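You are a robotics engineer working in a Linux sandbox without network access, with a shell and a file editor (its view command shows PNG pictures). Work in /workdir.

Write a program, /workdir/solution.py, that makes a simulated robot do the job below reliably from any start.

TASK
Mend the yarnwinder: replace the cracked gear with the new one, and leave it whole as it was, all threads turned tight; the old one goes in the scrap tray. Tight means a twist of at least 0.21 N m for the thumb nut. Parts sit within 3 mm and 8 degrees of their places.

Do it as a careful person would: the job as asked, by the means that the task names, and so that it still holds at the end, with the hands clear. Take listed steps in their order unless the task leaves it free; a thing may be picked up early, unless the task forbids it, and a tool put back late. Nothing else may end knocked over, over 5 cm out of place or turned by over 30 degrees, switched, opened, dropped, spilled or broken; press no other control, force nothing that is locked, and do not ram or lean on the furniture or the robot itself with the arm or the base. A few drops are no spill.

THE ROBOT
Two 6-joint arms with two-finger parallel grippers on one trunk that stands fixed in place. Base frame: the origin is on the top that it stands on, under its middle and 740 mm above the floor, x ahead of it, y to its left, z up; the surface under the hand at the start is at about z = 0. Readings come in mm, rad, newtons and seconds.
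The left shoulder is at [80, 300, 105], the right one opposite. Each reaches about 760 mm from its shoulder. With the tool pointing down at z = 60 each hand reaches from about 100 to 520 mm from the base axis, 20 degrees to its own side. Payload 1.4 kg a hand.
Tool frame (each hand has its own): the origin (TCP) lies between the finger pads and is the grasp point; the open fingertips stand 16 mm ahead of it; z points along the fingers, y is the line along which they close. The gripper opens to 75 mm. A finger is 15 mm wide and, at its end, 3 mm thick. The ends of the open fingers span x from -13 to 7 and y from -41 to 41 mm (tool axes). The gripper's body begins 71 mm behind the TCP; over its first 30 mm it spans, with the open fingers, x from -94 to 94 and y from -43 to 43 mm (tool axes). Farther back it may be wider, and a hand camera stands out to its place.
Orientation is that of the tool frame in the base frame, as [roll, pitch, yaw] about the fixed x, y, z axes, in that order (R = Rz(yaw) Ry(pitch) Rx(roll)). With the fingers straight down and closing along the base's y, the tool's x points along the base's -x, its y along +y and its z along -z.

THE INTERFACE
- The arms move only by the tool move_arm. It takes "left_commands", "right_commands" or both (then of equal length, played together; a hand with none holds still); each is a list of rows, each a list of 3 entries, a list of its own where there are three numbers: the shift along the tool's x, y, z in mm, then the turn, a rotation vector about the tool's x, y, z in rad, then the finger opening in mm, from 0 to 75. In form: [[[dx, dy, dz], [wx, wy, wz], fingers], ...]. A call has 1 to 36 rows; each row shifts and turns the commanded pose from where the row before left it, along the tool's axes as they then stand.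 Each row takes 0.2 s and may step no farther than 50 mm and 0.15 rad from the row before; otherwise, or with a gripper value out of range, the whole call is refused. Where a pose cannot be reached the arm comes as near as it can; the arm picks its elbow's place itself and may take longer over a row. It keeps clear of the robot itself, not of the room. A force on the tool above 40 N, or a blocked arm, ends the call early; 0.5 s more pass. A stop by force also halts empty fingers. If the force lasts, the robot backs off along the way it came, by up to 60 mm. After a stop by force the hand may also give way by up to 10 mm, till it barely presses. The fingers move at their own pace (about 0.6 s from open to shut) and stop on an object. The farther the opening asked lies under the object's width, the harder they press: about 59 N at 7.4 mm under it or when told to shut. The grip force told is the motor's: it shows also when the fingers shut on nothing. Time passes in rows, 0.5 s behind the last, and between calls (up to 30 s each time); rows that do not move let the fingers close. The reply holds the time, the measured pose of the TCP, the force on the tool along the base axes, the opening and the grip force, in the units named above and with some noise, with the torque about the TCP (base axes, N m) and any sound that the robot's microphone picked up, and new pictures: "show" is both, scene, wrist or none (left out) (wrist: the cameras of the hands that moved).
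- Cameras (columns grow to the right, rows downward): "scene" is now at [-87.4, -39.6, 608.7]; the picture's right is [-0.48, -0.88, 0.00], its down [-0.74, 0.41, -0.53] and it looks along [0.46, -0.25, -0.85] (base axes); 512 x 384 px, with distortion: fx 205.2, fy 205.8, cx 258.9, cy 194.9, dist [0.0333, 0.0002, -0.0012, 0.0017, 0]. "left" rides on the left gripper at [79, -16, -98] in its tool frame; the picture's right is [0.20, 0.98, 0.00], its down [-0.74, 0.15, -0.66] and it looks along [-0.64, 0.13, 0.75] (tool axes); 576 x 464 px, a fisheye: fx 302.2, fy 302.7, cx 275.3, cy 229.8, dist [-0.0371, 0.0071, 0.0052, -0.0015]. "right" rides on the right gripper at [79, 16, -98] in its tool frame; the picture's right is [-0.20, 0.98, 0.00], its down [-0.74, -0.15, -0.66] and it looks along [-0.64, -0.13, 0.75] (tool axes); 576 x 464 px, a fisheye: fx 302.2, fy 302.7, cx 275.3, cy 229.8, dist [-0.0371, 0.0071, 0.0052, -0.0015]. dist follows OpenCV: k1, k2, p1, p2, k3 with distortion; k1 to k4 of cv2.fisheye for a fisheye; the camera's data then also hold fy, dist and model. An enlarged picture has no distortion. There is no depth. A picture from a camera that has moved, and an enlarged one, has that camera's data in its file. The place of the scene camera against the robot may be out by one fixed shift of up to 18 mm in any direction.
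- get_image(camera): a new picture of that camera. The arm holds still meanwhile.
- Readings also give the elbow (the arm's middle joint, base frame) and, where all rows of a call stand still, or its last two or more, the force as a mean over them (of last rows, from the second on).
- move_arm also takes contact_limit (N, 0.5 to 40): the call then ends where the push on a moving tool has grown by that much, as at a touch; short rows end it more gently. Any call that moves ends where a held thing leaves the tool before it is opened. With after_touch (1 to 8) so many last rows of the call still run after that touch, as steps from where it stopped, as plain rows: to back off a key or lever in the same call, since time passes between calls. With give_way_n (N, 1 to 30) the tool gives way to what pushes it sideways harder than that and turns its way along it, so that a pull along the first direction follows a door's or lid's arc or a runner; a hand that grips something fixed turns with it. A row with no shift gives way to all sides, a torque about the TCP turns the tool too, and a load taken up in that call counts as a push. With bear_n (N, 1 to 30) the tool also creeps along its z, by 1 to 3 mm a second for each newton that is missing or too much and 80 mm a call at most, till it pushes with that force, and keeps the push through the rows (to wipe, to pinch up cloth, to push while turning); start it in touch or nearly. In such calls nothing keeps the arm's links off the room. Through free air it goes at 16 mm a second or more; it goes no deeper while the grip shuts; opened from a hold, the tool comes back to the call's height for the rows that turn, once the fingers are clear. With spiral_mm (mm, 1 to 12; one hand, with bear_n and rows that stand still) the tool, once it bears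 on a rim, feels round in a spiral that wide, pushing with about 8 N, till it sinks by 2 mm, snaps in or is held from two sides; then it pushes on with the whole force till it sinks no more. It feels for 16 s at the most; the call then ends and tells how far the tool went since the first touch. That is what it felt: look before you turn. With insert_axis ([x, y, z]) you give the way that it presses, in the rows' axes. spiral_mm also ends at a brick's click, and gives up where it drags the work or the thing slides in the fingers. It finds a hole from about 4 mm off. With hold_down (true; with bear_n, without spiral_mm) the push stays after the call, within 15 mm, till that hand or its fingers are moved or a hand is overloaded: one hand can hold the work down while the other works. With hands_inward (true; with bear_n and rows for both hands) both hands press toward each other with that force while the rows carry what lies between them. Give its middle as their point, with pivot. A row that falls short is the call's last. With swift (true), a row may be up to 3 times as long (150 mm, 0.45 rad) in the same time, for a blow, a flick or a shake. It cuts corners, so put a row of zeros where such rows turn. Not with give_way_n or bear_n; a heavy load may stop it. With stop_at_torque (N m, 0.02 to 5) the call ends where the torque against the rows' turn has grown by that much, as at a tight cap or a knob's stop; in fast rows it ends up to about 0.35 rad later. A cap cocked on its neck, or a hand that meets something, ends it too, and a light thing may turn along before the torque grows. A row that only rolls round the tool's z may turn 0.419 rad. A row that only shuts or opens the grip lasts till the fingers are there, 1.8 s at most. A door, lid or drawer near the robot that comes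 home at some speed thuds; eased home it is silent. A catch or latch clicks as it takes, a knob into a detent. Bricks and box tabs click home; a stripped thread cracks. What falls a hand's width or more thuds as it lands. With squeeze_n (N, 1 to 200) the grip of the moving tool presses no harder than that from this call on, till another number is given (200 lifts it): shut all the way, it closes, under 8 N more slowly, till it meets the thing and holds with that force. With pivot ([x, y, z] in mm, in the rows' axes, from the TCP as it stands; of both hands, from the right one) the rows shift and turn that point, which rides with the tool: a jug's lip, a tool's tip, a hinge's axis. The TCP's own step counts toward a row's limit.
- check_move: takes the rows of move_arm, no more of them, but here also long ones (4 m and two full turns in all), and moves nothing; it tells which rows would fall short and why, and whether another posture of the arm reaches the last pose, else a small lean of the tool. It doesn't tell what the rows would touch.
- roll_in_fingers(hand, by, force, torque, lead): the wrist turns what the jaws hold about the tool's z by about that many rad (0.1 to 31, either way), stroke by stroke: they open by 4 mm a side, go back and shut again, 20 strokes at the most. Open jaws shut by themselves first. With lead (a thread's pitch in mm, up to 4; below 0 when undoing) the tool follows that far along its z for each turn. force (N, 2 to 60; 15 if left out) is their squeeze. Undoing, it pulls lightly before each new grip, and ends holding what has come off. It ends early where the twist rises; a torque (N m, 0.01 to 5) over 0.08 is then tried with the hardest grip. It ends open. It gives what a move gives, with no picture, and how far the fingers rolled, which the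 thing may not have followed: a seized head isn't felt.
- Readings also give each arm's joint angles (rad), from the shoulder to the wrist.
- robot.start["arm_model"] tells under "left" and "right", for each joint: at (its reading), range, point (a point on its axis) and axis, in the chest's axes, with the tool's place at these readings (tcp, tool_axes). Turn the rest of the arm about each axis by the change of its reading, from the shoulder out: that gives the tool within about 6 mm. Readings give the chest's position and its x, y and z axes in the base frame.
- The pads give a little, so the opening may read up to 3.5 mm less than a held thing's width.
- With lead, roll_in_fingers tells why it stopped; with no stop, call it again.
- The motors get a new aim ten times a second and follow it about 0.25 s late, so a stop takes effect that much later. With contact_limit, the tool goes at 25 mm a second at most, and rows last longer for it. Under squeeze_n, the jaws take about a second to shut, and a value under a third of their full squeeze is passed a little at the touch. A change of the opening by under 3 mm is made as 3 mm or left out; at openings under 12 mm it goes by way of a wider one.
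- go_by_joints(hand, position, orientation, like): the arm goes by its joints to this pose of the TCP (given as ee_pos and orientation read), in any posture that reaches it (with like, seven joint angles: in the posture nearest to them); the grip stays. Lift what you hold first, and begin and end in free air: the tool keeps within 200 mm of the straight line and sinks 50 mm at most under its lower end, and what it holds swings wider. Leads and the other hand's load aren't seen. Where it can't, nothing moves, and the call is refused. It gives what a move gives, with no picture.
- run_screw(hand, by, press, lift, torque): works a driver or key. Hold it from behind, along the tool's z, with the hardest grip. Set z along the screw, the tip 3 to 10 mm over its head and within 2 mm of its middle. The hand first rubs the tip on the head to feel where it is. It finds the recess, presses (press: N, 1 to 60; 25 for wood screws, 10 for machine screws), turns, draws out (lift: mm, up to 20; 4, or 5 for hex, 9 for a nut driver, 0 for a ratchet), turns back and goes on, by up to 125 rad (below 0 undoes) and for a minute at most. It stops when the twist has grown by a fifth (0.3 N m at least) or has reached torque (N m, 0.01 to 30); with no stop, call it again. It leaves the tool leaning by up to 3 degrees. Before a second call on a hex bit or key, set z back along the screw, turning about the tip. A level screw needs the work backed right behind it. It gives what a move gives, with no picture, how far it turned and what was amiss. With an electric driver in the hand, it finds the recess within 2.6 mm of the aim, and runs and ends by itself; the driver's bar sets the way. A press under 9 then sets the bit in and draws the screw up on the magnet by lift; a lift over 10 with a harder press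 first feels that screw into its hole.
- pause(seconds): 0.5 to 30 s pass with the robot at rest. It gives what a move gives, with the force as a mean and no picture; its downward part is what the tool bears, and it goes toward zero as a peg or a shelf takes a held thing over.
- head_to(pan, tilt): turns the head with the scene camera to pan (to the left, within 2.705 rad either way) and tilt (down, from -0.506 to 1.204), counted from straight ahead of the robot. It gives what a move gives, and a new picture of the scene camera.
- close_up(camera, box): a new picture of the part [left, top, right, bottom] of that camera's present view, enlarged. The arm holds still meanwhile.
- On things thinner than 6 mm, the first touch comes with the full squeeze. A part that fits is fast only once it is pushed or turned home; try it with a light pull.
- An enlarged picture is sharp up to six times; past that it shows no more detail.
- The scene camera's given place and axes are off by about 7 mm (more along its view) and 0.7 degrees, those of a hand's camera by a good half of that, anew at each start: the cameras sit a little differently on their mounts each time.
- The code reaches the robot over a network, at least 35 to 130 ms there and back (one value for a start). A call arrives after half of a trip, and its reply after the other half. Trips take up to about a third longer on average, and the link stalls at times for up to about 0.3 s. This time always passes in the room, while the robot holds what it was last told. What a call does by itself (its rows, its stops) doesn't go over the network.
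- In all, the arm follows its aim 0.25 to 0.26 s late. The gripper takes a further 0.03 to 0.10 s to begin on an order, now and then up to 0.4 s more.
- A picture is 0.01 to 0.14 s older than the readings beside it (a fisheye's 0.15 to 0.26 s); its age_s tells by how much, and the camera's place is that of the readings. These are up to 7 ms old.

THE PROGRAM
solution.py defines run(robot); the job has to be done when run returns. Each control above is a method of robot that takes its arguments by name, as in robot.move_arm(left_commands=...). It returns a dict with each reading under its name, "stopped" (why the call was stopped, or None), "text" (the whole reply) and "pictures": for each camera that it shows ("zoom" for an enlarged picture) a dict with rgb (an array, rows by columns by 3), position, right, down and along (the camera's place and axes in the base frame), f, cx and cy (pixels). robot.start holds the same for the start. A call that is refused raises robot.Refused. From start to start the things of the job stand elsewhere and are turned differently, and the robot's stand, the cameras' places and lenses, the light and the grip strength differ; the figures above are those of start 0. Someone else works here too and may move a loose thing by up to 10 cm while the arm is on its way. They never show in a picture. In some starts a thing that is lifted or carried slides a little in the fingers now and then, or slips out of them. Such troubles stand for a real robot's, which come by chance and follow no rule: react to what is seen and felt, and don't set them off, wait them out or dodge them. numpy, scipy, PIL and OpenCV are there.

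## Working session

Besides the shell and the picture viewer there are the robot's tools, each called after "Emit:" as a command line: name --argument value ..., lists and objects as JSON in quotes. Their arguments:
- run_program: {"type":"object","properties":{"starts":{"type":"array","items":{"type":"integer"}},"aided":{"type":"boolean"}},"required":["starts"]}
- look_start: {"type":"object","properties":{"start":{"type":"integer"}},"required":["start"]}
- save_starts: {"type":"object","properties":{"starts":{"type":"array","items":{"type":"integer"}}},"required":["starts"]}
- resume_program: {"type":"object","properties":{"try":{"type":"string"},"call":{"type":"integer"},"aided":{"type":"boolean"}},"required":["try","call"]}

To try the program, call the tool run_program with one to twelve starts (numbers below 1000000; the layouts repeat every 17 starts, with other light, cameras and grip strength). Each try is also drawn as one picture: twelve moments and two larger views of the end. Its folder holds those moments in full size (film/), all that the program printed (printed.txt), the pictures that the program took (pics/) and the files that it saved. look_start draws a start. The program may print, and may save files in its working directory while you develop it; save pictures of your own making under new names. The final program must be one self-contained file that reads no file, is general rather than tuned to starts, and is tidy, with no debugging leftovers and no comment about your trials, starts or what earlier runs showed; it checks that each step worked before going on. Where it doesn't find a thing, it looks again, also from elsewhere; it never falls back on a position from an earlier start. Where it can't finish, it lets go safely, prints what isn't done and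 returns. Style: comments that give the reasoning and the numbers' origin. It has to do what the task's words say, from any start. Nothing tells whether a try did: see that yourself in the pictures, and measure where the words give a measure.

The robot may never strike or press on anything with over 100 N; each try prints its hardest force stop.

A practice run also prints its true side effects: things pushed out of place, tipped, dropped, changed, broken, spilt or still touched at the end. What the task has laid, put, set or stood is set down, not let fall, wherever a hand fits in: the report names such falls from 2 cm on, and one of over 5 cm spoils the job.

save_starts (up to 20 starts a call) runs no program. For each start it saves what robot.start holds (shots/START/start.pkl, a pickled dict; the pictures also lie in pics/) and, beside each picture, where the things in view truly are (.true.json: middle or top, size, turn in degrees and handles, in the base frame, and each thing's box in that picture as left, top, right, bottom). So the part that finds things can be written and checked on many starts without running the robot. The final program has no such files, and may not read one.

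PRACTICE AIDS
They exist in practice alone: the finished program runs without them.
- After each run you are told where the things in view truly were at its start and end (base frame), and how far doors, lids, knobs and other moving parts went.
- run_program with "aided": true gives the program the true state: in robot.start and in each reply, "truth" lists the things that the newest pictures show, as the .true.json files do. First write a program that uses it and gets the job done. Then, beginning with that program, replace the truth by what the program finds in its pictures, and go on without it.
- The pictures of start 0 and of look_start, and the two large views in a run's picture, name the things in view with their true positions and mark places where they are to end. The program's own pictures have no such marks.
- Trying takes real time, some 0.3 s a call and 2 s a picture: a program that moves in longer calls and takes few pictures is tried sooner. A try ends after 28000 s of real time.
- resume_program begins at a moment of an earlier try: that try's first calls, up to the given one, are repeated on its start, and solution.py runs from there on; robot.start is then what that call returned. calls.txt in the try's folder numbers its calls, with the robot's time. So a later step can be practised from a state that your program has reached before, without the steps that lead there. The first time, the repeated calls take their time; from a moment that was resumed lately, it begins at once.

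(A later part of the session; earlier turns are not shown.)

```bash
cd /workdir && cat src/f_plan.py src/g_job.py
```

```text
# ---------------------------------------------------------------- keeping clear

AMPLE = 30.0  # more room than this makes no difference
YAWS = np.arange(-180, 180, 10) * DEG


class Trouble(Exception):
    """A step went wrong; the text says how."""


class Thing:
    def __init__(self, name, shape, T):
        self.name, self.shape, self.pose = name, shape, T


def clearance(poses, points, things):
    """For each tool pose: the least distance from points that ride with the tool to the things."""
    P = points @ poses[:, :3, :3].transpose(0, 2, 1) + poses[:, None, :3, 3]
    room = np.full(len(poses), AMPLE)
    x, y, z = np.moveaxis(P, -1, 0)
    for thing in things:
        corners = carry(thing.pose, thing.shape.corners)
        low, high = corners.min(0) - AMPLE, corners.max(0) + AMPLE
        near = np.nonzero((z < high[2]) & (x > low[0]) & (x < high[0]) & (y > low[1]) & (y < high[1]))
        np.minimum.at(room, near[0], thing.shape.distance(carry(inv(thing.pose), P[near])))
    return room


def lowest(poses, points):
    return (poses[:, 2, :3] @ points.T).min(1) + poses[:, 2, 3]


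def route(arm, goal, things, points, level=False):
    """Corner poses of a clear way to the goal: the shortest of a lazily checked road map, with a fine for
    tight places. With level, the tool only turns about the vertical on the way."""
    start, rng = arm.tool, np.random.default_rng(0)
    ends = np.array([start, goal])
    errors = [gap(start, arm.read), gap(goal, arm.reading_for(goal))]

    def judge(poses):
        """Room to the things and the table, and the joints' room (rad)."""
        apart = np.linalg.norm(poses[:, None, :3, 3] - ends[:, :3, 3], axis=2) + 1e-6
        joints = arm.chain.solve(nudged_all(poses, -(apart[:, ::-1] / apart.sum(1, keepdims=True)) @ errors))[1]
        return np.minimum(clearance(poses, points, things), lowest(poses, points)), joints

    nodes = [raised(T, height) for T in ends for height in (20, 45, 80, 120)]
    for k in range(90):
        T, share = ends[k % 2], rng.random() ** 2 * (1 if k % 2 == 0 else -1) % 1
        p = start[:3, 3] + share * (goal - start)[:3, 3] + rng.normal(0, 15 + k, 3) * (1, 1, 0)
        p[2] = rng.uniform(ends[:, 2, 3].min(), 230)
        swing = wrap(arm.bearing(p) - arm.bearing(T[:3, 3])) + rng.normal(0, 0.005 * k)
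        lean = pose(turn=(0, 0 if level else -rng.uniform(0, 30) * DEG, 0))
        nodes.append(upright(*p, swing) @ pose(-T[:3, 3]) @ T @ lean)
    room, joints = judge(np.array(nodes))
    nodes = np.concatenate([ends, np.array(nodes)[(room > 10) & (joints > 0.05)]])
    room, joints = judge(ends)
    least_room, least_joints = min(6, room.min() - 1.5), min(0.02, joints.min() - 0.01)

    flat = np.c_[nodes[:, :3, 3], 70 * nodes[:, :3, :3].reshape(-1, 9)]
    length = np.linalg.norm(flat[:, None] - flat, axis=2)
    cost, checked = 1.4 * length + 60, np.zeros(length.shape, bool)
    for attempt in range(120):
        # Toward the end, only ways that are known to be clear are left.
        total, before = dijkstra(np.where(checked | (attempt < 119), cost, np.inf), indices=1, return_predecessors=True)
        if np.isinf(total[0]):
            break
        path = [0]
        while path[-1] != 1:
            path.append(before[path[-1]])
        fresh = [(a, b) for a, b in zip(path, path[1:]) if not checked[a, b]]
        if not fresh:
            return list(nodes[path[1:]])
        for a, b in fresh:
            shares = np.linspace(0, 1, int(length[a, b] / 8) + 2)
            room, joints = judge(nudged_all(nodes[a], np.outer(shares, gap(nodes[b], nodes[a]))))
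            fine = 12 * (np.maximum(0, 1 - room / 22) ** 2).mean()
            clear = room.min() > least_room and joints.min() > least_joints
            cost[a, b] = cost[b, a] = length[a, b] * (1 + fine) + 60 if clear else np.inf
            checked[a, b] = checked[b, a] = True
    raise Trouble("there is no clear way for the %s hand" % arm.side)


# ---------------------------------------------------------------- handling parts

LEANS = np.array([0, 10, 20, 30, 40]) * DEG
FULL_TURN = 2 * np.pi


class Slipped(Trouble):
    """The fingers are empty, or did not get the part."""


class Part(Thing):
    """A loose part. The fingertips take it `low` above its foot, across `width`; it fits its seat again after
    turning by `period`, and is free of the winder once its foot has risen to `free`."""

    def __init__(self, name, shape, seat, width, low, period, free, squeeze=22):
        super().__init__(name, shape, seat)
        self.seat, self.width, self.low, self.period, self.free = seat, width, low, period, free
        self.squeeze, self.seated, self.spot = squeeze, True, None
        self.height = shape.corners[:, 2].max()
        self.wide = width + (11 if shape is NUT else 16)  # the opening that leaves 8 mm a side

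    def grasp(self, yaw, lean=0.0):
        """The tool's pose in the part's frame; a leaning fingertip's corner hangs lower."""
        return hand_pose((0, 0, self.low + 5.8 * np.sin(lean)), yaw, lean) @ pose((2.5 * (self.shape is NUT), 0, 0))

    def grasps(self, leans=LEANS):
        yaws = np.array([90, -90]) * DEG if self.shape is BAR else YAWS
        grasps = np.array([self.grasp(yaw, lean) for lean in leans for yaw in yaws])
        points = hand_skin(self.wide)
        return grasps[clearance(grasps, points[points[:, 2] < 5], [Thing("", self.shape, np.eye(4))]) > 3]

    def turned_about(self, T, period):
        return np.array([T @ upright(yaw=a) for a in np.arange(0, FULL_TURN - 0.01, period or 30 * DEG)])


class Job:
    def __init__(self, robot):
        self.robot = robot
        self.arms = [Arm(robot, side) for side in ("right", "left")]
        self.fixed = [Thing("stand", STAND, np.eye(4))]
        self.parts = {}

    def lay_out(self, W):
        self.base = Thing("winder", BASE, W)
        self.fixed.append(self.base)
        for name, shape, y, z, *handling in (
                ("yarn cone", CONE, -45, 70, 37, 25, 60 * DEG, 100),
                ("axle cap", CAP, 52, 85, 22, 2.5, 0, 102, 45),
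                ("crank", CRANK, 52, 70, 30, 2, FULL_TURN, 102),
                ("left nut", NUT, 125, 67, 29, 5.5, 0, 94),
                ("right nut", NUT, -125, 67, 29, 5.5, 0, 94),
                ("bridge bar", BAR, 0, 55, 42, 2, FULL_TURN, 102, 30),
                ("double gear", DOUBLE, 0, 20, 18, 23, 36 * DEG, 75),
                ("cracked gear", OLD_GEAR, 52, 20, 20, 28, 60 * DEG, 102)):
            self.parts[name] = Part(name, shape, W @ upright(0, y, z), *handling)
        self.pinion = Thing("cone pinion", PINION, W @ upright(0, -45, 20))
        self.fixed.append(self.pinion)

    def things(self, but=None):
        held = [arm.held for arm in self.arms]
        return [t for t in self.fixed + list(self.parts.values()) if t is not but and t not in held]

    def around(self, part):
        """What is in the way of a part: seated parts that come off before it are gone by then."""
        order = list(self.parts.values())
        gone = [p for p in order[:order.index(part)] if p.seated and part.seated]
        return [t for t in self.things(part) if t not in gone]

    # ------------------------------------------------------------ looking

    def calibrate(self, arm):
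        """Finds where the camera sits on the hand, from the fingers."""
        pictures, hand = [arm.picture(), arm.picture([150, 110, 400, 330])], arm.hand_shapes()
        fit = Fit(pictures, hand[:2], hand[2:], inv(arm.mount), spread(3.5, 0.2)).search().refine()
        if fit.quality < 0.6:
            raise Trouble("the %s camera does not show its fingers" % arm.side)
        arm.mount = arm.mount @ inv(fit.motion())

    def view(self, arm, things):
        if arm.held:
            arm.held.pose = arm.tool @ arm.hold
        camera = inv(arm.tool @ arm.mount)
        return [(t.shape, camera @ t.pose) for t in things]

    def cover(self, arm, but=()):
        """All that may hide something from the hand's camera."""
        things = [t for t in self.things() + [arm.held] if t and t not in but and t.shape is not STAND]
        return self.view(arm, things) + arm.hand_shapes()

    def pictures(self, arm, thing=None):
        """A picture from the hand, and an enlarged one of the thing."""
        pictures = [arm.picture()]
        if thing:
            (shape, T), = self.view(arm, [thing])
            px = np.clip(pictures[0].project(carry(T, shape.corners)), 0, pictures[0].size)
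            half = np.clip(np.ptp(px, axis=0).max() / 2 + 25, 60, 140)
            middle = np.clip((px.min(0) + px.max(0)) / 2, half, pictures[0].size - half)
            pictures.append(arm.picture([*(middle - half), *(middle + half)]))
        return pictures

    def sight(self, arm, pictures):
        """Learns from the winder, if it shows, where the hand truly is."""
        tool, doubt = arm.tool, arm.drift.doubt(arm.q, arm.travel)
        seated = [p for p in self.things() if getattr(p, "seated", False)]
        group = [self.base] + [p for p in seated if p.shape is BAR or not arm.drift.seen and p.shape in (NUT, CONE, CAP)]
        camera = inv(tool @ arm.mount)
        fit = Fit(pictures, self.view(arm, group), self.cover(arm, group), camera @ pose(tool[:3, 3]), 2 * doubt + spread(0.7, 0.2))
        fit.search().refine()
        if fit.quality < 0.6 or fit.length < 50:
            return False
        noise = np.linalg.inv(fit.information + np.linalg.inv(spread(300, 60)))
        tool = inv(fit.motion(noise @ fit.pull) @ camera) @ inv(arm.mount)
        arm.drift.add(arm.q, arm.travel, gap(tool, arm.read), noise)
        return True

    def locate(self, arm, pictures, part, doubt):
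        """Fits a part's pose to the pictures."""
        group = self.view(arm, [part])
        about = inv(arm.tool @ arm.mount) @ pose(part.pose[:3, 3])
        fit = Fit(pictures, group, self.cover(arm, [part]), about, doubt).search().refine()
        if fit.quality > 0.55:
            part.pose = nudged(part.pose, fit.step)
            if arm.held is part:
                arm.hold = inv(arm.tool) @ part.pose
        return fit.quality > 0.55

    def look(self, arm, part=None, doubt=None, close=False):
        pictures = self.pictures(arm, part if close else None)
        self.sight(arm, pictures)
        return part is None or self.locate(arm, pictures, part, doubt)

    # ------------------------------------------------------------ planning

    def rate(self, arm, part, tools, rise, things):
        """How good each tool pose is for taking or leaving the part and rising from there; below 0 is no use."""
        rating = np.full(len(tools), -1.0)
        swing = np.abs(wrap(np.arctan2(-tools[:, 0, 1], tools[:, 1, 1]) - arm.bearing(tools[0, :3, 3])))
        i = np.flatnonzero(swing < 115 * DEG)
        if len(i):
            error = arm.drift.error(arm.chain.solve(tools[swing.argmin()])[0][0], np.inf)
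            joints = arm.chain.solve(nudged_all(np.r_[tools[i], raised(tools[i], rise)], -error))[1].reshape(2, -1).min(0)
            i, joints = i[joints > 0.04], joints[joints > 0.04]
        if len(i):
            points = hand_skin(part.wide)
            # The fingertips are placed more exactly than the rest of the hand, and may come nearer.
            room = np.minimum.reduce([clearance(tools[i], points[points[:, 2] < 0], things) - 2,
                                      clearance(tools[i], points[points[:, 2] >= 0], things) + 5, lowest(tools[i], BODY) - 5])
            lean = np.arccos(np.clip(-tools[i, 2, 2], -1, 1))
            rating[i] = np.where(room > 3, 15 + np.minimum(room, 16) + 60 * np.minimum(joints, 0.2)
                                 - 3 * swing[i] - 8 * np.abs(lean - 10 * DEG), -1)
        return rating

    def rise(self, part, T):
        """How far a part standing at T has to rise to be clear."""
        return part.free - T[2, 3] if np.linalg.norm((T - part.seat)[:2, 3]) < 20 else 40

    def best_place(self, arm, part, grasp, places, things):
        """The rating of the best of some poses to leave the part in, and that pose."""
        rating = self.rate(arm, part, places @ grasp, self.rise(part, places[0]), things)
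        return rating.max(), places[rating.argmax()]

    def best_grasp(self, arm, part, places, things, leans=LEANS):
        """The rating of the best grasp for bringing the part into one of some poses, and that grasp."""
        grasps = part.grasps(leans)
        first = self.rate(arm, part, part.pose @ grasps, self.rise(part, part.pose), self.around(part))
        best, failed = (-1.0, None), []
        for k in np.argsort(-first):
            if first[k] <= max(0, best[0] + 0.5):
                break
            # Where the part may end turned any way, only the lean tells the grasps apart.
            if len(places) < 12 or round(grasps[k][2, 2], 3) not in failed:
                value = min(first[k], self.best_place(arm, part, grasps[k], places, things)[0])
                failed.append(round(grasps[k][2, 2], 3))
                best = max(best, (value, grasps[k]), key=lambda pair: pair[0])
        return best

    def spots(self, arms, part, things):
        """Free places on the table that these arms may reach, the handiest first, with their cost."""
        grid = np.array([(x, y, 0) for x in range(80, 440, 12) for y in range(-600, 601, 12)], float)
        reach = np.array([np.linalg.norm((grid - arm.chain.point[0])[:, :2], axis=1) for arm in arms])
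        grid = grid[(reach.min(0) > 160) & (reach.max(0) < 480)]
        # The bar and the crank are tried in several directions; the rest is round.
        turns = np.arange(-90, 91, 22.5) * DEG if part.period == FULL_TURN else [0]
        steps = np.array([[*p, 0, 0, turn + yaw_of(part.seat)] for turn in turns for p in grid])
        places = poses_of(steps)
        room = clearance(places, part.shape.footprint, things)
        behind = np.maximum(0, carry(inv(self.base.pose), steps[:, :3])[:, 0])
        cost = (np.linalg.norm((places - part.seat)[:, :2, 3], axis=1) + 40 * np.abs(steps[:, 5] - yaw_of(part.seat))
                - 4 * room + behind) / 40
        chosen = []
        for k in np.argsort(cost):
            if room[k] > 18 and all(Arm.length(places[k], T) > 28 for T in chosen):
                chosen.append(places[k])
                yield cost[k], part.turned_about(places[k], FULL_TURN if len(turns) > 1 else 0)

    def taken(self, part):
        """All that stands about, and the parts that have a place kept for them as if they stood there."""
        return self.things(part) + [Thing(p.name, p.shape, p.spot) for p in self.parts.values()
                                    if p is not part and p.spot is not None and p.seated]

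    def plan_aside(self, part, leans=LEANS):
        """The arm, the grasp and the place on the table for a part."""
        best, things = (-np.inf,), self.taken(part)
        for arm in self.arms:
            if self.best_grasp(arm, part, part.pose[None], self.around(part), leans)[0] < 0:
                continue
            for count, (cost, places) in enumerate(self.spots([arm], part, things)):
                cost += 2 * arm.parked
                if 43 - cost < best[0] + 4 or count > 40:
                    break
                value, grasp = self.best_grasp(arm, part, places, things, leans)
                if value > 0 and value - cost > best[0]:
                    best = value - cost, arm, grasp, places
        if len(best) == 1:
            raise Trouble("there is no room to lay the %s aside" % part.name)
        return best[1:]

    # ------------------------------------------------------------ moving

    def travel(self, arm, goal, parking=False):
        other = self.arms[1 - self.arms.index(arm)]
        if not other.parked and not parking:
            self.park(other)
        things, arm.parked = self.things(), parking
        points = hand_skin(arm.held.width if arm.held else arm.opening)
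        if arm.held:
            points = np.vstack([points, carry(arm.hold, arm.held.shape.skin)])
        if not arm.go(route(arm, goal, things, points, level=bool(arm.held))):
            self.check_hold(arm)
            raise Trouble("the %s arm was stopped: %s" % (arm.side, arm.reply["stopped"]))

    def park(self, arm):
        out = 50 * DEG * np.sign(arm.chain.point[0][1])
        self.travel(arm, hand_pose(arm.chain.point[0] * (1, 1, 0) + (220 * np.cos(out), 220 * np.sin(out), 140), out, 10 * DEG), parking=True)

    def check_hold(self, arm):
        part = arm.held
        if part and arm.width < 0.6 * part.width:
            arm.held = None
            raise Slipped("the %s slipped out of the fingers" % part.name)

    def reach_for(self, arm, part, grasp):
        """Brings the open fingers round the part, going by what the hand's camera shows."""
        arm.opening = 75
        self.travel(arm, raised(part.pose @ grasp, self.rise(part, part.pose)))
        doubt = spread((0.5, 0.5, 0.5), (0.3, 0.3, 3)) if part.seated else spread((5, 5, 3), (1, 1, 5))
        if not self.look(arm, part, doubt) and not part.seated:
            raise Slipped("the %s is not where it was" % part.name)
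        arm.opening = part.wide
        arm.go([raised(part.pose @ grasp, 14)], 15)
        self.look(arm, part, doubt / 4, close=True)
        arm.go([part.pose @ grasp], 8)
        arm.settle(part.pose @ grasp, 0.8, 3)

    def close_on(self, arm, part):
        arm.grip(0, squeeze_n=part.squeeze)
        arm.held, arm.hold = part, inv(arm.tool) @ part.pose
        self.check_hold(arm)

    def lift(self, arm, part):
        part.seated = False
        arm.go([raised(arm.tool, self.rise(part, part.pose) + 2)], 6)
        self.check_hold(arm)
        self.look(arm, part, spread(2, 3), close=True)

    def set_down(self, arm, part, places):
        grasp = inv(arm.hold)
        value, place = self.best_place(arm, part, grasp, places, self.things())
        self.travel(arm, raised(place @ grasp, 40))
        self.look(arm, part, spread(2, 3))
        tool = place @ inv(arm.hold)
        arm.go([raised(tool, 7)], 10)
        arm.shift([0, 0, -16], 2, rest=0, contact_limit=5)
        self.check_hold(arm)
        part.pose = arm.tool @ arm.hold
        self.let_go(arm)
        self.look(arm, part, spread((2, 2, 2), (0.5, 0.5, 3)), close=True)
        part.pose = upright(*part.pose[:2, 3], place[2, 3], yaw_of(part.pose))

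    def let_go(self, arm):
        part, arm.held = arm.held, None
        arm.grip(part.wide)
        arm.go([raised(arm.tool, min(40, part.height - part.low + 15))], 10)
        arm.opening = 75

    # ------------------------------------------------------------ the nuts

    def plan_strokes(self, nut):
        """The arm that can swing its upright hand farthest round the nut, and the ends of that swing."""
        best = (0,)
        for arm in self.arms:
            yaws = arm.bearing(nut.seat[:3, 3]) + np.arange(-110, 111, 5) * DEG
            tools = np.array([upright(*nut.seat[:3, 3]) @ nut.grasp(yaw) for yaw in yaws])
            rating = self.rate(arm, nut, tools, nut.free - nut.seat[2, 3], self.things(nut))
            for run in np.split(np.arange(len(yaws)), np.flatnonzero(rating < 0)):
                run = run[rating[run] > 0]
                if len(run) > 8 and rating[run].sum() > best[0]:
                    best = rating[run].sum(), arm, yaws[run[0]], yaws[run[-1]]
        if len(best) == 1:
            raise Trouble("no hand can turn the %s" % nut.name)
        return best[1:]

    def swing(self, arm, nut, start, end, height, lead=0.0, pace=0.3):
        """Commands that turn the hand round the stud from one yaw to another, following the thread."""
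        return [arm.reading_for(upright(*nut.seat[:2, 3], nut.seat[2, 3] + height + lead * (yaw - start) / FULL_TURN) @ nut.grasp(yaw))
                for yaw in start + (end - start) * eased(abs(end - start) / pace)]

    def unscrew(self, nut):
        arm, start, end = self.plan_strokes(nut)
        middle, height = (start + end) / 2, 0.0
        self.reach_for(arm, nut, inv(nut.pose) @ upright(*nut.seat[:3, 3]) @ nut.grasp(middle))
        for a, b in ((middle, end), (end, start)):
            arm.send(self.swing(arm, nut, a, b, 0), swift=True)
            self.look(arm)
        for stroke in range(30):
            shut = 0 if stroke == 0 else nut.width - 5
            arm.send([shut, shut] + self.swing(arm, nut, start, end, height, PITCH), rest=1, swift=True, squeeze_n=200)
            height += PITCH * (end - start) / FULL_TURN
            nut.pose = raised(nut.seat, height)
            if height > 6.5:
                before = arm.tool[2, 3]
                arm.shift([0, 0, 7], 4)
                if arm.tool[2, 3] - before > 3.5 and arm.force[2] > -9:
                    arm.held, arm.hold = nut, inv(raised(arm.tool, before - arm.tool[2, 3])) @ nut.pose
                    return arm
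                arm.shift([0, 0, -7], 4, rest=0)
            arm.send([nut.wide] + self.swing(arm, nut, end, start, height), rest=1, swift=True)
        raise Trouble("the %s does not come off" % nut.name)


PITCH = 1.25
```

```bash
cd /workdir && cat work/dev.py work/ex4.py work/build.sh work/vis.py work/t4.py
```

```text
# ================= development harness
import pickle,sys,time,os,json
np.set_printoptions(precision=2,suppress=True,linewidth=200)
U6=np.array([1,1,1,57.3,57.3,57.3])
class Logged:
    def __init__(s,robot,calls=0):
        s.r=robot;s.start=robot.start;s.Refused=robot.Refused;s.calls=calls;s.truth={t['name']:t for t in robot.start.get('truth',[])};s.log=[]
    def __getattr__(s,n):
        if n.startswith('__'): raise AttributeError(n)
        def f(**k):
            s.calls+=1;r=getattr(s.r,n)(**k)
            for t in r.get('truth',[]) or []: s.truth[t['name']]=t
            extra=[l for l in r['text'].split('\n') if l and not l.startswith(('left_','right_','chest','head','t:','left joints','right joints','truth'))] if n not in('get_image','close_up') else []
            if extra: print('      [%d %s] %s'%(s.calls,n,' | '.join(extra)[:420]))
            return r
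        return f
def draw(pic,things,which,scale=1.0,creases=True):
    im=cv2.resize(pic.rgb[:,:,::-1].astype(np.uint8),None,fx=scale,fy=scale,interpolation=cv2.INTER_CUBIC)
    for k in which:
        o=Outline(pic,things,k,creases,most=3000)
        if len(o.point)==0: continue
        for p,c in zip((o.pixels(things[k][1])[0]+0.5)*scale-0.5,o.coloured):
            cv2.circle(im,(int(p[0]*16),int(p[1]*16)),10,(255,0,255) if c else (255,255,0),-1,cv2.LINE_AA,4)
    return im
ROBOT=None
def report(arm,tag):
    print('   %-10s #%d t%.0f tool'%(tag,ROBOT.calls,arm.reply['t']),arm.tool[:3,3],'r-c',gap(arm.read,arm.command)*U6,'F',arm.force,'M',arm.moment,'w',arm.width)
SHAPES={k:v for k,v in list(globals().items()) if isinstance(v,Shape)}
class Saver(pickle.Pickler):
    def persistent_id(s,o):
        if isinstance(o,Logged): return 'ROBOT'
        if isinstance(o,Shape): return [k for k,v in SHAPES.items() if v is o][0]
        if isinstance(o,type) and globals().get(o.__name__) is o and o.__module__ in('<run_path>','__main__','builtins'): return o.__name__
class Loader(pickle.Unpickler):
    def persistent_load(s,n): return globals()[n]
def save(job,name):
    for a in job.arms: a.reply={k:v for k,v in a.reply.items() if k!='pictures'}
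    Saver(open('ck_%s.pkl'%name,'wb')).dump((ROBOT.calls,job));print('== checkpoint',name,'call',ROBOT.calls)
def load(robot,path):
    global ROBOT
    ROBOT=Logged(robot);ROBOT.calls,job=Loader(open(path,'rb')).load();return job
VIEWS=[]
def keep(job,arm,pics,tag):
    VIEWS.append(dict(tag=tag,call=ROBOT.calls,side=arm.side,width=arm.width,tool=arm.tool,read=arm.read,mount=arm.mount,q=arm.q,
        pics=[dict(rgb=p.rgb.astype(np.uint8),f=p.f[0],fy=p.f[1],cx=p.centre[0],cy=p.centre[1],model=p.model,dist=p.dist,position=p.read[:3,3],right=p.read[:3,0],down=p.read[:3,1],along=p.read[:3,2]) for p in pics],
        poses={t.name:t.pose for t in job.fixed+list(job.parts.values())},held=arm.held and arm.held.name,hold=arm.hold))
    pickle.dump(VIEWS[-1],open('view_%03d.pkl'%ROBOT.calls,'wb'))
_refine=Fit.refine
def refine(s,*a,**k):
    _refine(s,*a,**k);print('      fit %s q%.2f len%d'%('+'.join([k for k,v in SHAPES.items() if v is g[0]][0] if g[0] in SHAPES.values() else 'finger' for g in s.group),s.quality,s.length),s.step*U6);return s
Fit.refine=refine
def begin(robot):
    global ROBOT
    ROBOT=Logged(robot);return Job(ROBOT)
def aided_survey(job):
    d=job.robot.truth;W=upright(*d['bridge bar']['centre'][:2]);job.lay_out(W)
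    job.fixed+=[Thing('leaflet',LEAFLET,upright(*d['leaflet']['centre'][:2],0,(d['leaflet']['yaw']+90)*DEG)@pose((-96.5,0,0))@LEAN),Thing('tray',TRAY,W@upright(40,-370))]
    p=job.parts['new gear']=Part('new gear',NEW_GEAR,job.parts['cracked gear'].seat,20,28,60*DEG,102);p.pose=upright(*d['new gear']['centre'][:2]);p.seated=False

def trace(cls,name,after):
    f=getattr(cls,name)
    def g(s,*a,**k):
        r=f(s,*a,**k);after(s,r,*a,**k);return r
    setattr(cls,name,g)
def tru(part):
    out=[]
    for t in LASTTRUTH:
        if t['name']==('thumb nut' if 'nut' in part.name else part.name): out.append((np.linalg.norm(np.array(t['centre'])-part.pose[:3,3]),t))
    if not out: return None
    t=min(out,key=lambda x:x[0])[1];c=carry(part.pose,(part.shape.corners.max(0)+part.shape.corners.min(0))/2)
    return 'est-true',c-t['centre'],'yaw %.1f/%.0f tilt %.1f/%d'%(yaw_of(part.pose)/DEG,wrap((t['yaw']+90)*DEG)/DEG,tilt_of(part.pose)/DEG,t['tilt'])
LASTTRUTH=[]
_lg=Logged.__getattr__
def _lg2(s,n):
    f=_lg(s,n)
    def g(**k):
        global LASTTRUTH
        r=f(**k)
        if n in('get_image',) and r.get('truth'): LASTTRUTH=r['truth']
        return r
    return g
Logged.__getattr__=_lg2
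trace(Job,'sight',lambda s,r,arm,pics:keep(s,arm,pics,'') if KEEP else None)
KEEP=True
trace(Job,'locate',lambda s,r,arm,pics,part,*a,**k:print('      #%d %s at'%(ROBOT.calls,part.name),part.pose[:3,3],*(tru(part) or ())))
for _n in ('reach_for','close_on','lift','set_down'): trace(Job,_n,lambda s,r,arm,*a,_n=_n,**k:report(arm,_n))
_let=Job.let_go
def let(s,arm): report(arm,'release');_let(s,arm)
Job.let_go=let
def aside(job,name):
    part=job.parts[name];t=time.time()
    if 'nut' in name:
        arm=job.unscrew(part);report(arm,'unscrewed');job.lift(arm,part);things=job.taken(part)
        places=max(((job.best_place(arm,part,inv(arm.hold),p,things)[0]-c,p) for _,(c,p) in zip(range(25),job.spots([arm],part,things))),key=lambda x:x[0])[1]
    else:
        if name=='cracked gear':
            places=part.turned_about(job.base.pose@upright(40,-370,4),0);arm=job.arms[0];v,grasp=job.best_grasp(arm,part,places,job.things(part));print('value',v)
        else: arm,grasp,places=job.plan_aside(part)
        print('PLAN',name,arm.side,'lean %.0f'%(np.arccos(-grasp[2,2])/DEG),places[0][:3,3],'%.1fs'%(time.time()-t))
        job.reach_for(arm,part,grasp);job.close_on(arm,part);job.lift(arm,part)
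    job.set_down(arm,part,places);save(job,name.replace(' ','_'));print('real',time.time()-T0)
def first_view(job,arm):
    W=job.base.pose;b=arm.bearing(W[:3,3]);p=W[:3,3]-110*np.array([np.cos(b),np.sin(b),0])+[0,0,150]
    job.travel(arm,hand_pose(p,b,12*DEG));job.look(arm)
def run(robot):
    global T0
    T0=time.time();print('T0',T0)
    job=begin(robot);aided_survey(job);r,l=job.arms
    for a in (l,r): job.park(a);job.calibrate(a)
    bar=job.parts['bridge bar'];bar.spot=job.plan_aside(bar)[2][0]
    first_view(job,r)
    for n in list(job.parts)[:8]: aside(job,n)
    first_view(job,r);job.look(r,job.pinion,spread(.1,.1),close=True)
#!/bin/bash
cd /workdir; cat src/*.py "$@" > solution.py; python3 -c "compile(open('solution.py').read(),'solution.py','exec')"
import sys,pickle,json,glob
sys.path.insert(0,'/workdir/work')
for _f in sorted(glob.glob('/workdir/src/[a-w]_*.py')): exec(compile(open(_f).read(),_f,'exec'))
from mont import mont
np.set_printoptions(precision=2,suppress=True,linewidth=170)
def loadpic(f):
    f=f[:-4] if f.endswith('.png') else f
    j=json.load(open(f+'.json'));j['rgb']=cv2.imread(f+'.png')[:,:,::-1];return Picture(j)
def draw(pic,things,scale=1.5,creases=True,which=None,crop=None):
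    im=cv2.resize(pic.rgb[:,:,::-1].astype(np.uint8),None,fx=scale,fy=scale,interpolation=cv2.INTER_CUBIC)
    for k in (range(len(things)) if which is None else which):
        o=Outline(pic,things,k,creases,most=5000)
        if len(o.point)==0: continue
        px=(o.pixels(things[k][1])[0]+0.5)*scale-0.5
        for p,c in zip(px,o.coloured):
            cv2.circle(im,(int(p[0]*16),int(p[1]*16)),12,(255,0,255) if c else (255,255,0),-1,cv2.LINE_AA,4)
    if crop is not None: im=im[int(crop[1]*scale):int(crop[3]*scale),int(crop[0]*scale):int(crop[2]*scale)]
    return im
def rdT(r,side):
    T=pose(r[side+'_ee_pos']);T[:3,:3]=Rotation.from_euler('xyz',r[side+'_orientation']).as_matrix();return T
U6=np.array([1,1,1,57.3,57.3,57.3])
import sys,time,pickle,json,glob
exec(open('/workdir/solution.py').read())
class R: Refused=Exception
for n in map(int,sys.argv[1:]):
    r=R();r.start=pickle.load(open(f'shots/{n}/start.pkl','rb'));t=json.load(open(glob.glob(f'shots/{n}/pics/*scene.true.json')[0]));r.start['truth']=t if isinstance(t,list) else t['things']
    job=begin(r);aided_survey(job);t=time.time();out=[]
    bar=job.parts['bridge bar'];bar.spot=job.plan_aside(bar)[2][0]
    for name in list(job.parts)[:7]:
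        p=job.parts[name]
        try:
            if 'nut' in name: a,s,e=job.plan_strokes(p);out.append('[%s %d]'%(a.side[0],(e-s)/DEG))
            arm,g,pl=job.plan_aside(p,[0] if 'nut' in name else LEANS);p.pose=pl[0];p.seated=False
            out.append('%s %s%.0f (%d,%d)'%(name.split()[-1],arm.side[0],np.arccos(-g[2,2])/DEG,*pl[0][:2,3]))
        except Trouble as e: out.append(str(e));p.seated=False;p.pose=upright(999,999)
    p=job.parts['cracked gear'];out.append('old %.0f'%job.best_grasp(job.arms[0],p,p.turned_about(job.base.pose@upright(40,-370,4),0),job.things(p))[0]);p.pose=upright(999,999);p.seated=False
    p=job.parts['new gear'];out.append('new %s'%[round(job.best_grasp(a,p,p.turned_about(p.seat,p.period),job.things(p))[0]) for a in job.arms])
    print(n,job.base.pose[:2,3],' '.join(out),'%.0fs'%(time.time()-t))
```

View /workdir/start0/pics/000_scene.png

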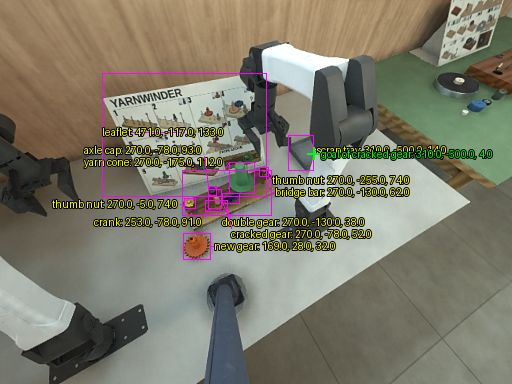

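Emit:
run_program --starts '[5,0,3]' --aided true

```text
start 5: the program crashed; ended at 113 s after 62 calls; force stops 1, the hardest at 55 N; side effects: cw crank is still touched; picture: runs/013_start5/film.png
truly, at the start (base frame, mm): new gear middle [411.0, 258.0, 32.0], turned 11.0 degrees; double gear middle [320.0, 20.0, 38.0], turned -90.0 degrees; bridge bar middle [320.0, 20.0, 62.0], turned -90.0 degrees; crank middle [303.0, 72.0, 91.0], turned -90.0 degrees; yarn cone middle [320.0, -25.0, 112.0], turned -90.0 degrees; thumb nut middle [320.0, 145.0, 74.0], turned -90.0 degrees; thumb nut middle [320.0, -105.0, 74.0], turned -90.0 degrees; axle cap middle [320.0, 72.0, 93.0], turned -90.0 degrees; cracked gear middle [320.0, 72.0, 52.0], turned -90.0 degrees; scrap top [360.0, -350.0, 4.0], turned -90.0 degrees; scrap tray middle [360.0, -350.0, 14.0], turned -90.0 degrees; leaflet middle [570.0, -36.0, 133.0], turned -100.0 degrees
truly, at the end (base frame, mm): new gear middle [411.0, 258.0, 32.0], turned 11.0 degrees; double gear middle [320.0, 20.0, 38.0], turned -93.0 degrees; cone pinion middle [320.0, -25.0, 52.0], turned -90.0 degrees; bridge bar middle [320.0, 20.0, 62.0], turned -90.0 degrees; crank middle [301.0, 70.0, 90.0], turned -87.0 degrees; yarn cone middle [320.0, -25.0, 112.0], turned -90.0 degrees; thumb nut middle [320.0, 145.0, 74.0], turned -90.0 degrees; thumb nut middle [320.0, -105.0, 74.0], turned -90.0 degrees; axle cap middle [320.0, 72.0, 95.0], turned -91.0 degrees; cracked gear middle [320.0, 72.0, 52.0], turned -87.0 degrees; scrap top [360.0, -350.0, 4.0], turned -90.0 degrees; scrap tray middle [360.0, -350.0, 14.0], turned -90.0 degrees; leaflet middle [570.0, -36.0, 133.0], turned -100.0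 degrees
 crank left lean 10 [224. 180.   0.] 9.8s
      fit BASE+BAR q0.84 len266 [ 0.22  0.38 -0.66  0.08 -0.01 -0.05]
      fit CRANK q0.72 len65 [-0.15 -0.37 -0.05 -0.03  0.02  0.16]
      #50 crank at [319.85  71.63  69.95] est-true [ 0.26 -0.41  0.15] yaw 0.2/0 tilt 0.0/1
      fit BASE+BAR q0.86 len362 [ 0.1   0.55 -0.08  0.12  0.01  0.16]
      fit CRANK q0.76 len143 [-0.02  0.28 -0.04  0.01  0.02 -0.17]
      #53 crank at [319.84  71.91  69.91] est-true [ 0.25 -0.09  0.12] yaw -0.0/0 tilt 0.0/1
   reach_for  #57 t104 tool [318.85  73.67  87.39] r-c [-1.66  1.9   0.67  0.41 -0.78 -0.63] F [-3.5  2.6 -1.6] M [ 0.03  0.02 -0.05] w 45.9
   close_on   #58 t106 tool [320.14  72.75  87.36] r-c [-0.36  1.    0.67  0.33 -0.86 -0.63] F [-3.18  2.38 -0.82] M [0.11 0.02 0.04] w 45.9
      fit BASE+BAR q0.72 len308 [ 0.36  0.02  0.65 -0.06 -0.14 -0.03]
      fit CRANK q0.15 len25 [-2.58  2.15 -2.08 -7.62 -1.06 -3.21]
      #61 crank at [320.01  70.16 102.85] est-true [ 0.28 -1.66 32.95] yaw -0.2/-1 tilt 0.5/2
   lift       #61 t109 tool [320.2  71.1 120.3] r-c [ 0.35 -1.73 -0.28 -0.41 -0.51 -0.19] F [ 0.32  0.12 -2.83] M [-0.03 -0.02 -0.02] w 45.9
      [62 move_arm] heard: pop | stops so far: 1, the hardest at 55 N | stopped in row 10 (left hand): the force on the tool passed its limit at 55 N (the readings are from after the stop); the commanded pose is now the measured one
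Traceback (most recent call last):
  File "solution.py", line 1295, in run
    for n in list(job.parts)[:8]: aside(job,n)
                                  ~~~~~^^^^^^^
  File "solution.py", line 1284, in aside
    job.set_down(arm,part,places);save(job,name.replace(' ','_'));print('real',time.time()-T0)
    ~~~~~~~~~~~~^^^^^^^^^^^^^^^^^
  File "solution.py", line 1246, in g
    r=f(s,*a,**k);after(s,r,*a,**k);return r
  File "solution.py", line 1120, in set_down
    self.travel(arm, raised(place @ grasp, 40))
    ~~~~~~~~~~~^^^^^^^^^^^^^^^^^^^^^^^^^^^^^^^^
  File "solution.py", line 1081, in travel
    raise Trouble("the %s arm was stopped: %s" % (arm.side, arm.reply["stopped"]))
<run_path>.Trouble: the left arm was stopped: stopped in row 10 (left hand): the force on the tool passed its limit at 55 N (the readings are from after the stop); the commanded pose is now the measured one

start 0: the program ran to its end; ended at 497 s after 245 calls; force stops 4, the hardest at 64 N; side effects: none; picture: runs/013_start0/film.png
truly, at the start (base frame, mm): new gear middle [169.0, 28.0, 32.0], turned -160.0 degrees; double gear middle [270.0, -130.0, 38.0], turned -90.0 degrees; bridge bar middle [270.0, -130.0, 62.0], turned -90.0 degrees; crank middle [253.0, -78.0, 91.0], turned -90.0 degrees; yarn cone middle [270.0, -175.0, 112.0], turned -90.0 degrees; thumb nut middle [270.0, -5.0, 74.0], turned -90.0 degrees; thumb nut middle [270.0, -255.0, 74.0], turned -90.0 degrees; axle cap middle [270.0, -78.0, 93.0], turned -90.0 degrees; cracked gear middle [270.0, -78.0, 52.0], turned -90.0 degrees; scrap top [310.0, -500.0, 4.0], turned -90.0 degrees; scrap tray middle [310.0, -500.0, 14.0], turned -90.0 degrees; leaflet middle [471.0, -117.0, 133.0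], turned -99.0 degrees
truly, at the end (base frame, mm): new gear middle [169.0, 28.0, 32.0], turned -160.0 degrees; double gear middle [270.0, -130.0, 38.0], turned -168.0 degrees; cone pinion middle [270.0, -176.0, 52.0], turned 73.0 degrees; bridge bar middle [270.0, -131.0, 62.0], turned -90.0 degrees; crank middle [254.0, -87.0, 91.0], turned -59.0 degrees; yarn cone middle [32.0, -79.0, 26.0], turned -63.0 degrees; thumb nut middle [270.0, -5.0, 81.0], turned -74.0 degrees; thumb nut middle [270.0, -255.0, 81.0], turned -153.0 degrees; axle cap middle [270.0, -78.0, 94.0], turned -90.0 degrees; cracked gear middle [270.0, -78.0, 52.0], turned -59.0 degrees; scrap top [310.0, -500.0, 4.0], turned -90.0 degrees; leaflet middle [471.0, -117.0, 133.0], turned -99.0 degrees; scrap tray middle [310.0, -500.0, 14.0], turned -90.0 degrees
ht hand): the force on the tool passed its limit at 60 N (the readings are from after the stop); the commanded pose is now the measured one
      [229 move_arm] stops so far: 4, the hardest at 64 N | stopped in row 5 (right hand): the force on the tool passed its limit at 56 N (the readings are from after the stop); the commanded pose is now the measured one
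   reach_for  #229 t470 tool [274.46 -85.59 108.92] r-c [0. 0. 0. 0. 0. 0.] F [-1.  -3.8  5.9] M [0.2  0.11 0.01] w 35.9
      [230 move_arm] stops so far: 4, the hardest at 64 N
   close_on   #230 t473 tool [269.32 -87.95 109.2 ] r-c [-5.   -2.1   0.1  -0.56  1.56 -0.15] F [-1.11 -0.09  3.56] M [0.01 0.08 0.  ] w 36.0
      [231 move_arm] stops so far: 4, the hardest at 64 N
      fit BASE q0.84 len279 [ 1.35  0.28  0.78  0.02 -0.42 -0.03]
      fit OLD_GEAR q0.06 len3 [-0.61  1.13  0.28  0.63 -1.99 -0.02]
      #233 cracked gear at [266.54 -81.21 101.39] est-true [-2.87 -2.69 81.38] yaw 0.3/31 tilt 1.4/0
   lift       #233 t478 tool [267.54 -89.73 190.73] r-c [-0.52 -1.7  -1.45 -0.85  0.65  0.27] F [-3.31 -2.85 -3.08] M [-0.05 -0.06  0.01] w 36.0
      [234 move_arm] stops so far: 4, the hardest at 64 N
      fit BASE q0.00 len0 [0. 0. 0. 0. 0. 0.]
      fit OLD_GEAR q0.00 len0 [0. 0. 0. 0. 0. 0.]
      #235 cracked gear at [ 305.27 -500.11   47.49] est-true [  35.78 -422.     27.49] yaw -89.3/31 tilt 0.9/0
      [236 move_arm] stops so far: 4, the hardest at 64 N
      [237 move_arm] stops so far: 4, the hardest at 64 N
   release    #237 t488 tool [ 297.12 -500.7    88.63] r-c [-3.   -1.29  4.69 -0.19  0.85  0.47] F [0.3 0.5 2. ] M [0.06 0.03 0.03] w 36.0
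      [238 move_arm] stops so far: 4, the hardest at 64 N
      [239 move_arm] stops so far: 4, the hardest at 64 N
      fit BASE q0.00 len0 [0. 0. 0. 0. 0. 0.]
      fit OLD_GEAR q0.00 len0 [0. 0. 0. 0. 0. 0.]
      #241 cracked gear at [ 305.72 -501.58   -0.7 ] est-true [  36.21 -423.48  -20.71] yaw -89.6/31 tilt 0.9/0
   set_down   #241 t492 tool [ 296.1  -502.13  131.1 ] r-c [-1.1  -1.41  2.62 -0.22  0.44 -0.09] F [-1.43  1.5  -2.36] M [-0.03 -0.05  0.  ] w 36.0
== checkpoint cracked_gear call 241
real 479.99899196624756
      [242 move_arm] stops so far: 4, the hardest at 64 N
      fit BASE q0.68 len228 [ 0.12 -0.53 -0.13 -0.04  0.05 -0.01]
      fit BASE q0.59 len234 [ 0.16 -0.18 -0.1   0.02  0.04  0.03]
      fit PINION q0.00 len0 [0. 0. 0. 0. 0. 0.]
      #245 cone pinion at [ 270. -175.   20.] est-true [0. 1. 0.] yaw 0.0/163 tilt 0.0/0

start 3: the program crashed; ended at 229 s after 118 calls; force stops 2, the hardest at 46 N; side effects: cw cone is still touched; picture: runs/013_start3/film.png
truly, at the start (base frame, mm): new gear middle [360.0, 94.0, 32.0], turned -80.0 degrees; double gear middle [320.0, -180.0, 38.0], turned -88.0 degrees; bridge bar middle [320.0, -180.0, 62.0], turned -90.0 degrees; crank middle [303.0, -128.0, 91.0], turned -90.0 degrees; yarn cone middle [320.0, -225.0, 112.0], turned -98.0 degrees; thumb nut middle [320.0, -55.0, 74.0], turned -90.0 degrees; thumb nut middle [320.0, -305.0, 74.0], turned -90.0 degrees; axle cap middle [320.0, -128.0, 93.0], turned -90.0 degrees; cracked gear middle [320.0, -128.0, 52.0], turned -90.0 degrees; scrap top [360.0, -550.0, 4.0], turned -90.0 degrees; scrap tray middle [360.0, -550.0, 14.0], turned -90.0 degrees; leaflet middle [599.0, -55.0, 133.0], turned -99.0 degrees
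truly, at the end (base frame, mm): new gear middle [360.0, 94.0, 32.0], turned -80.0 degrees; double gear middle [320.0, -179.0, 38.0], turned -86.0 degrees; bridge bar middle [320.0, -180.0, 62.0], turned -90.0 degrees; crank middle [303.0, -129.0, 91.0], turned -86.0 degrees; yarn cone middle [318.0, -231.0, 115.0], turned -102.0 degrees; thumb nut middle [320.0, -55.0, 81.0], turned -68.0 degrees; thumb nut middle [320.0, -305.0, 74.0], turned -90.0 degrees; axle cap middle [320.0, -128.0, 93.0], turned -114.0 degrees; cracked gear middle [320.0, -128.0, 52.0], turned -88.0 degrees; scrap top [360.0, -550.0, 4.0], turned -90.0 degrees; leaflet middle [599.0, -55.0, 133.0], turned -99.0 degrees; scrap tray middle [360.0, -550.0, 14.0], turned -90.0 degrees
l 235.91434240341187
      fit BASE+BAR q0.69 len390 [ 2.75 -3.57 -1.75 -0.04  0.38 -0.57]
      fit NUT q0.48 len8 [-0.27 -0.1  -0.14  0.01 -0.01 -0.03]
      #112 right nut at [ 320. -305.   67.] est-true [0.  0.  0.5] yaw 0.0/0 tilt 0.0/0
      [113 move_arm] stops so far: 1, the hardest at 46 N | stopped in row 2 (right hand): the force on the tool passed its limit at 46 N (the readings are from after the stop); the commanded pose is now the measured one
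      fit BASE+BAR q0.42 len211 [-1.43  0.87  1.28  0.7  -0.4   0.47]
      fit NUT q0.28 len6 [-0.   -0.   -0.    0.   -0.   -0.01]
      #115 right nut at [ 320. -305.   67.] est-true [0.  0.  0.5] yaw 0.0/0 tilt 0.0/0
      [116 move_arm] stops so far: 2, the hardest at 46 N | stopped in row 15 (right hand): the arm was blocked; the commanded pose is now the measured one
      [117 move_arm] stops so far: 3, the hardest at 46 N | stopped in row 9 (right hand): the force on the tool passed its limit at 43 N (the readings are from after the stop); the commanded pose is now the measured one
   reach_for  #117 t228 tool [ 312.68 -223.84  124.97] r-c [0. 0. 0. 0. 0. 0.] F [-0.4 10.5 -0.8] M [-1.39  0.49  0.17] w 43.2
Traceback (most recent call last):
  File "solution.py", line 1295, in run
    for n in list(job.parts)[:8]: aside(job,n)
                                  ~~~~~^^^^^^^
  File "solution.py", line 1276, in aside
    arm=job.unscrew(part);report(arm,'unscrewed');job.lift(arm,part);things=job.taken(part)
  File "solution.py", line 1164, in unscrew
    arm.send(self.swing(arm, nut, a, b, 0), swift=True)
    ~~~~~~~~^^^^^^^^^^^^^^^^^^^^^^^^^^^^^^^^^^^^^^^^^^^
  File "solution.py", line 713, in send
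    self.take(self.robot.move_arm(**{self.side + "_commands": rows[i:i + 36]}, **options))
              ~~~~~~~~~~~~~~~~~~~^^^^^^^^^^^^^^^^^^^^^^^^^^^^^^^^^^^^^^^^^^^^^^^^^^^^^^^^
  File "solution.py", line 1261, in g
    r=f(**k)
  File "solution.py", line 1194, in f
    s.calls+=1;r=getattr(s.r,n)(**k)
                 ~~~~~~~~~~~~~~^^^^^
Refused: row 1 steps farther than a row can; nothing moved
```

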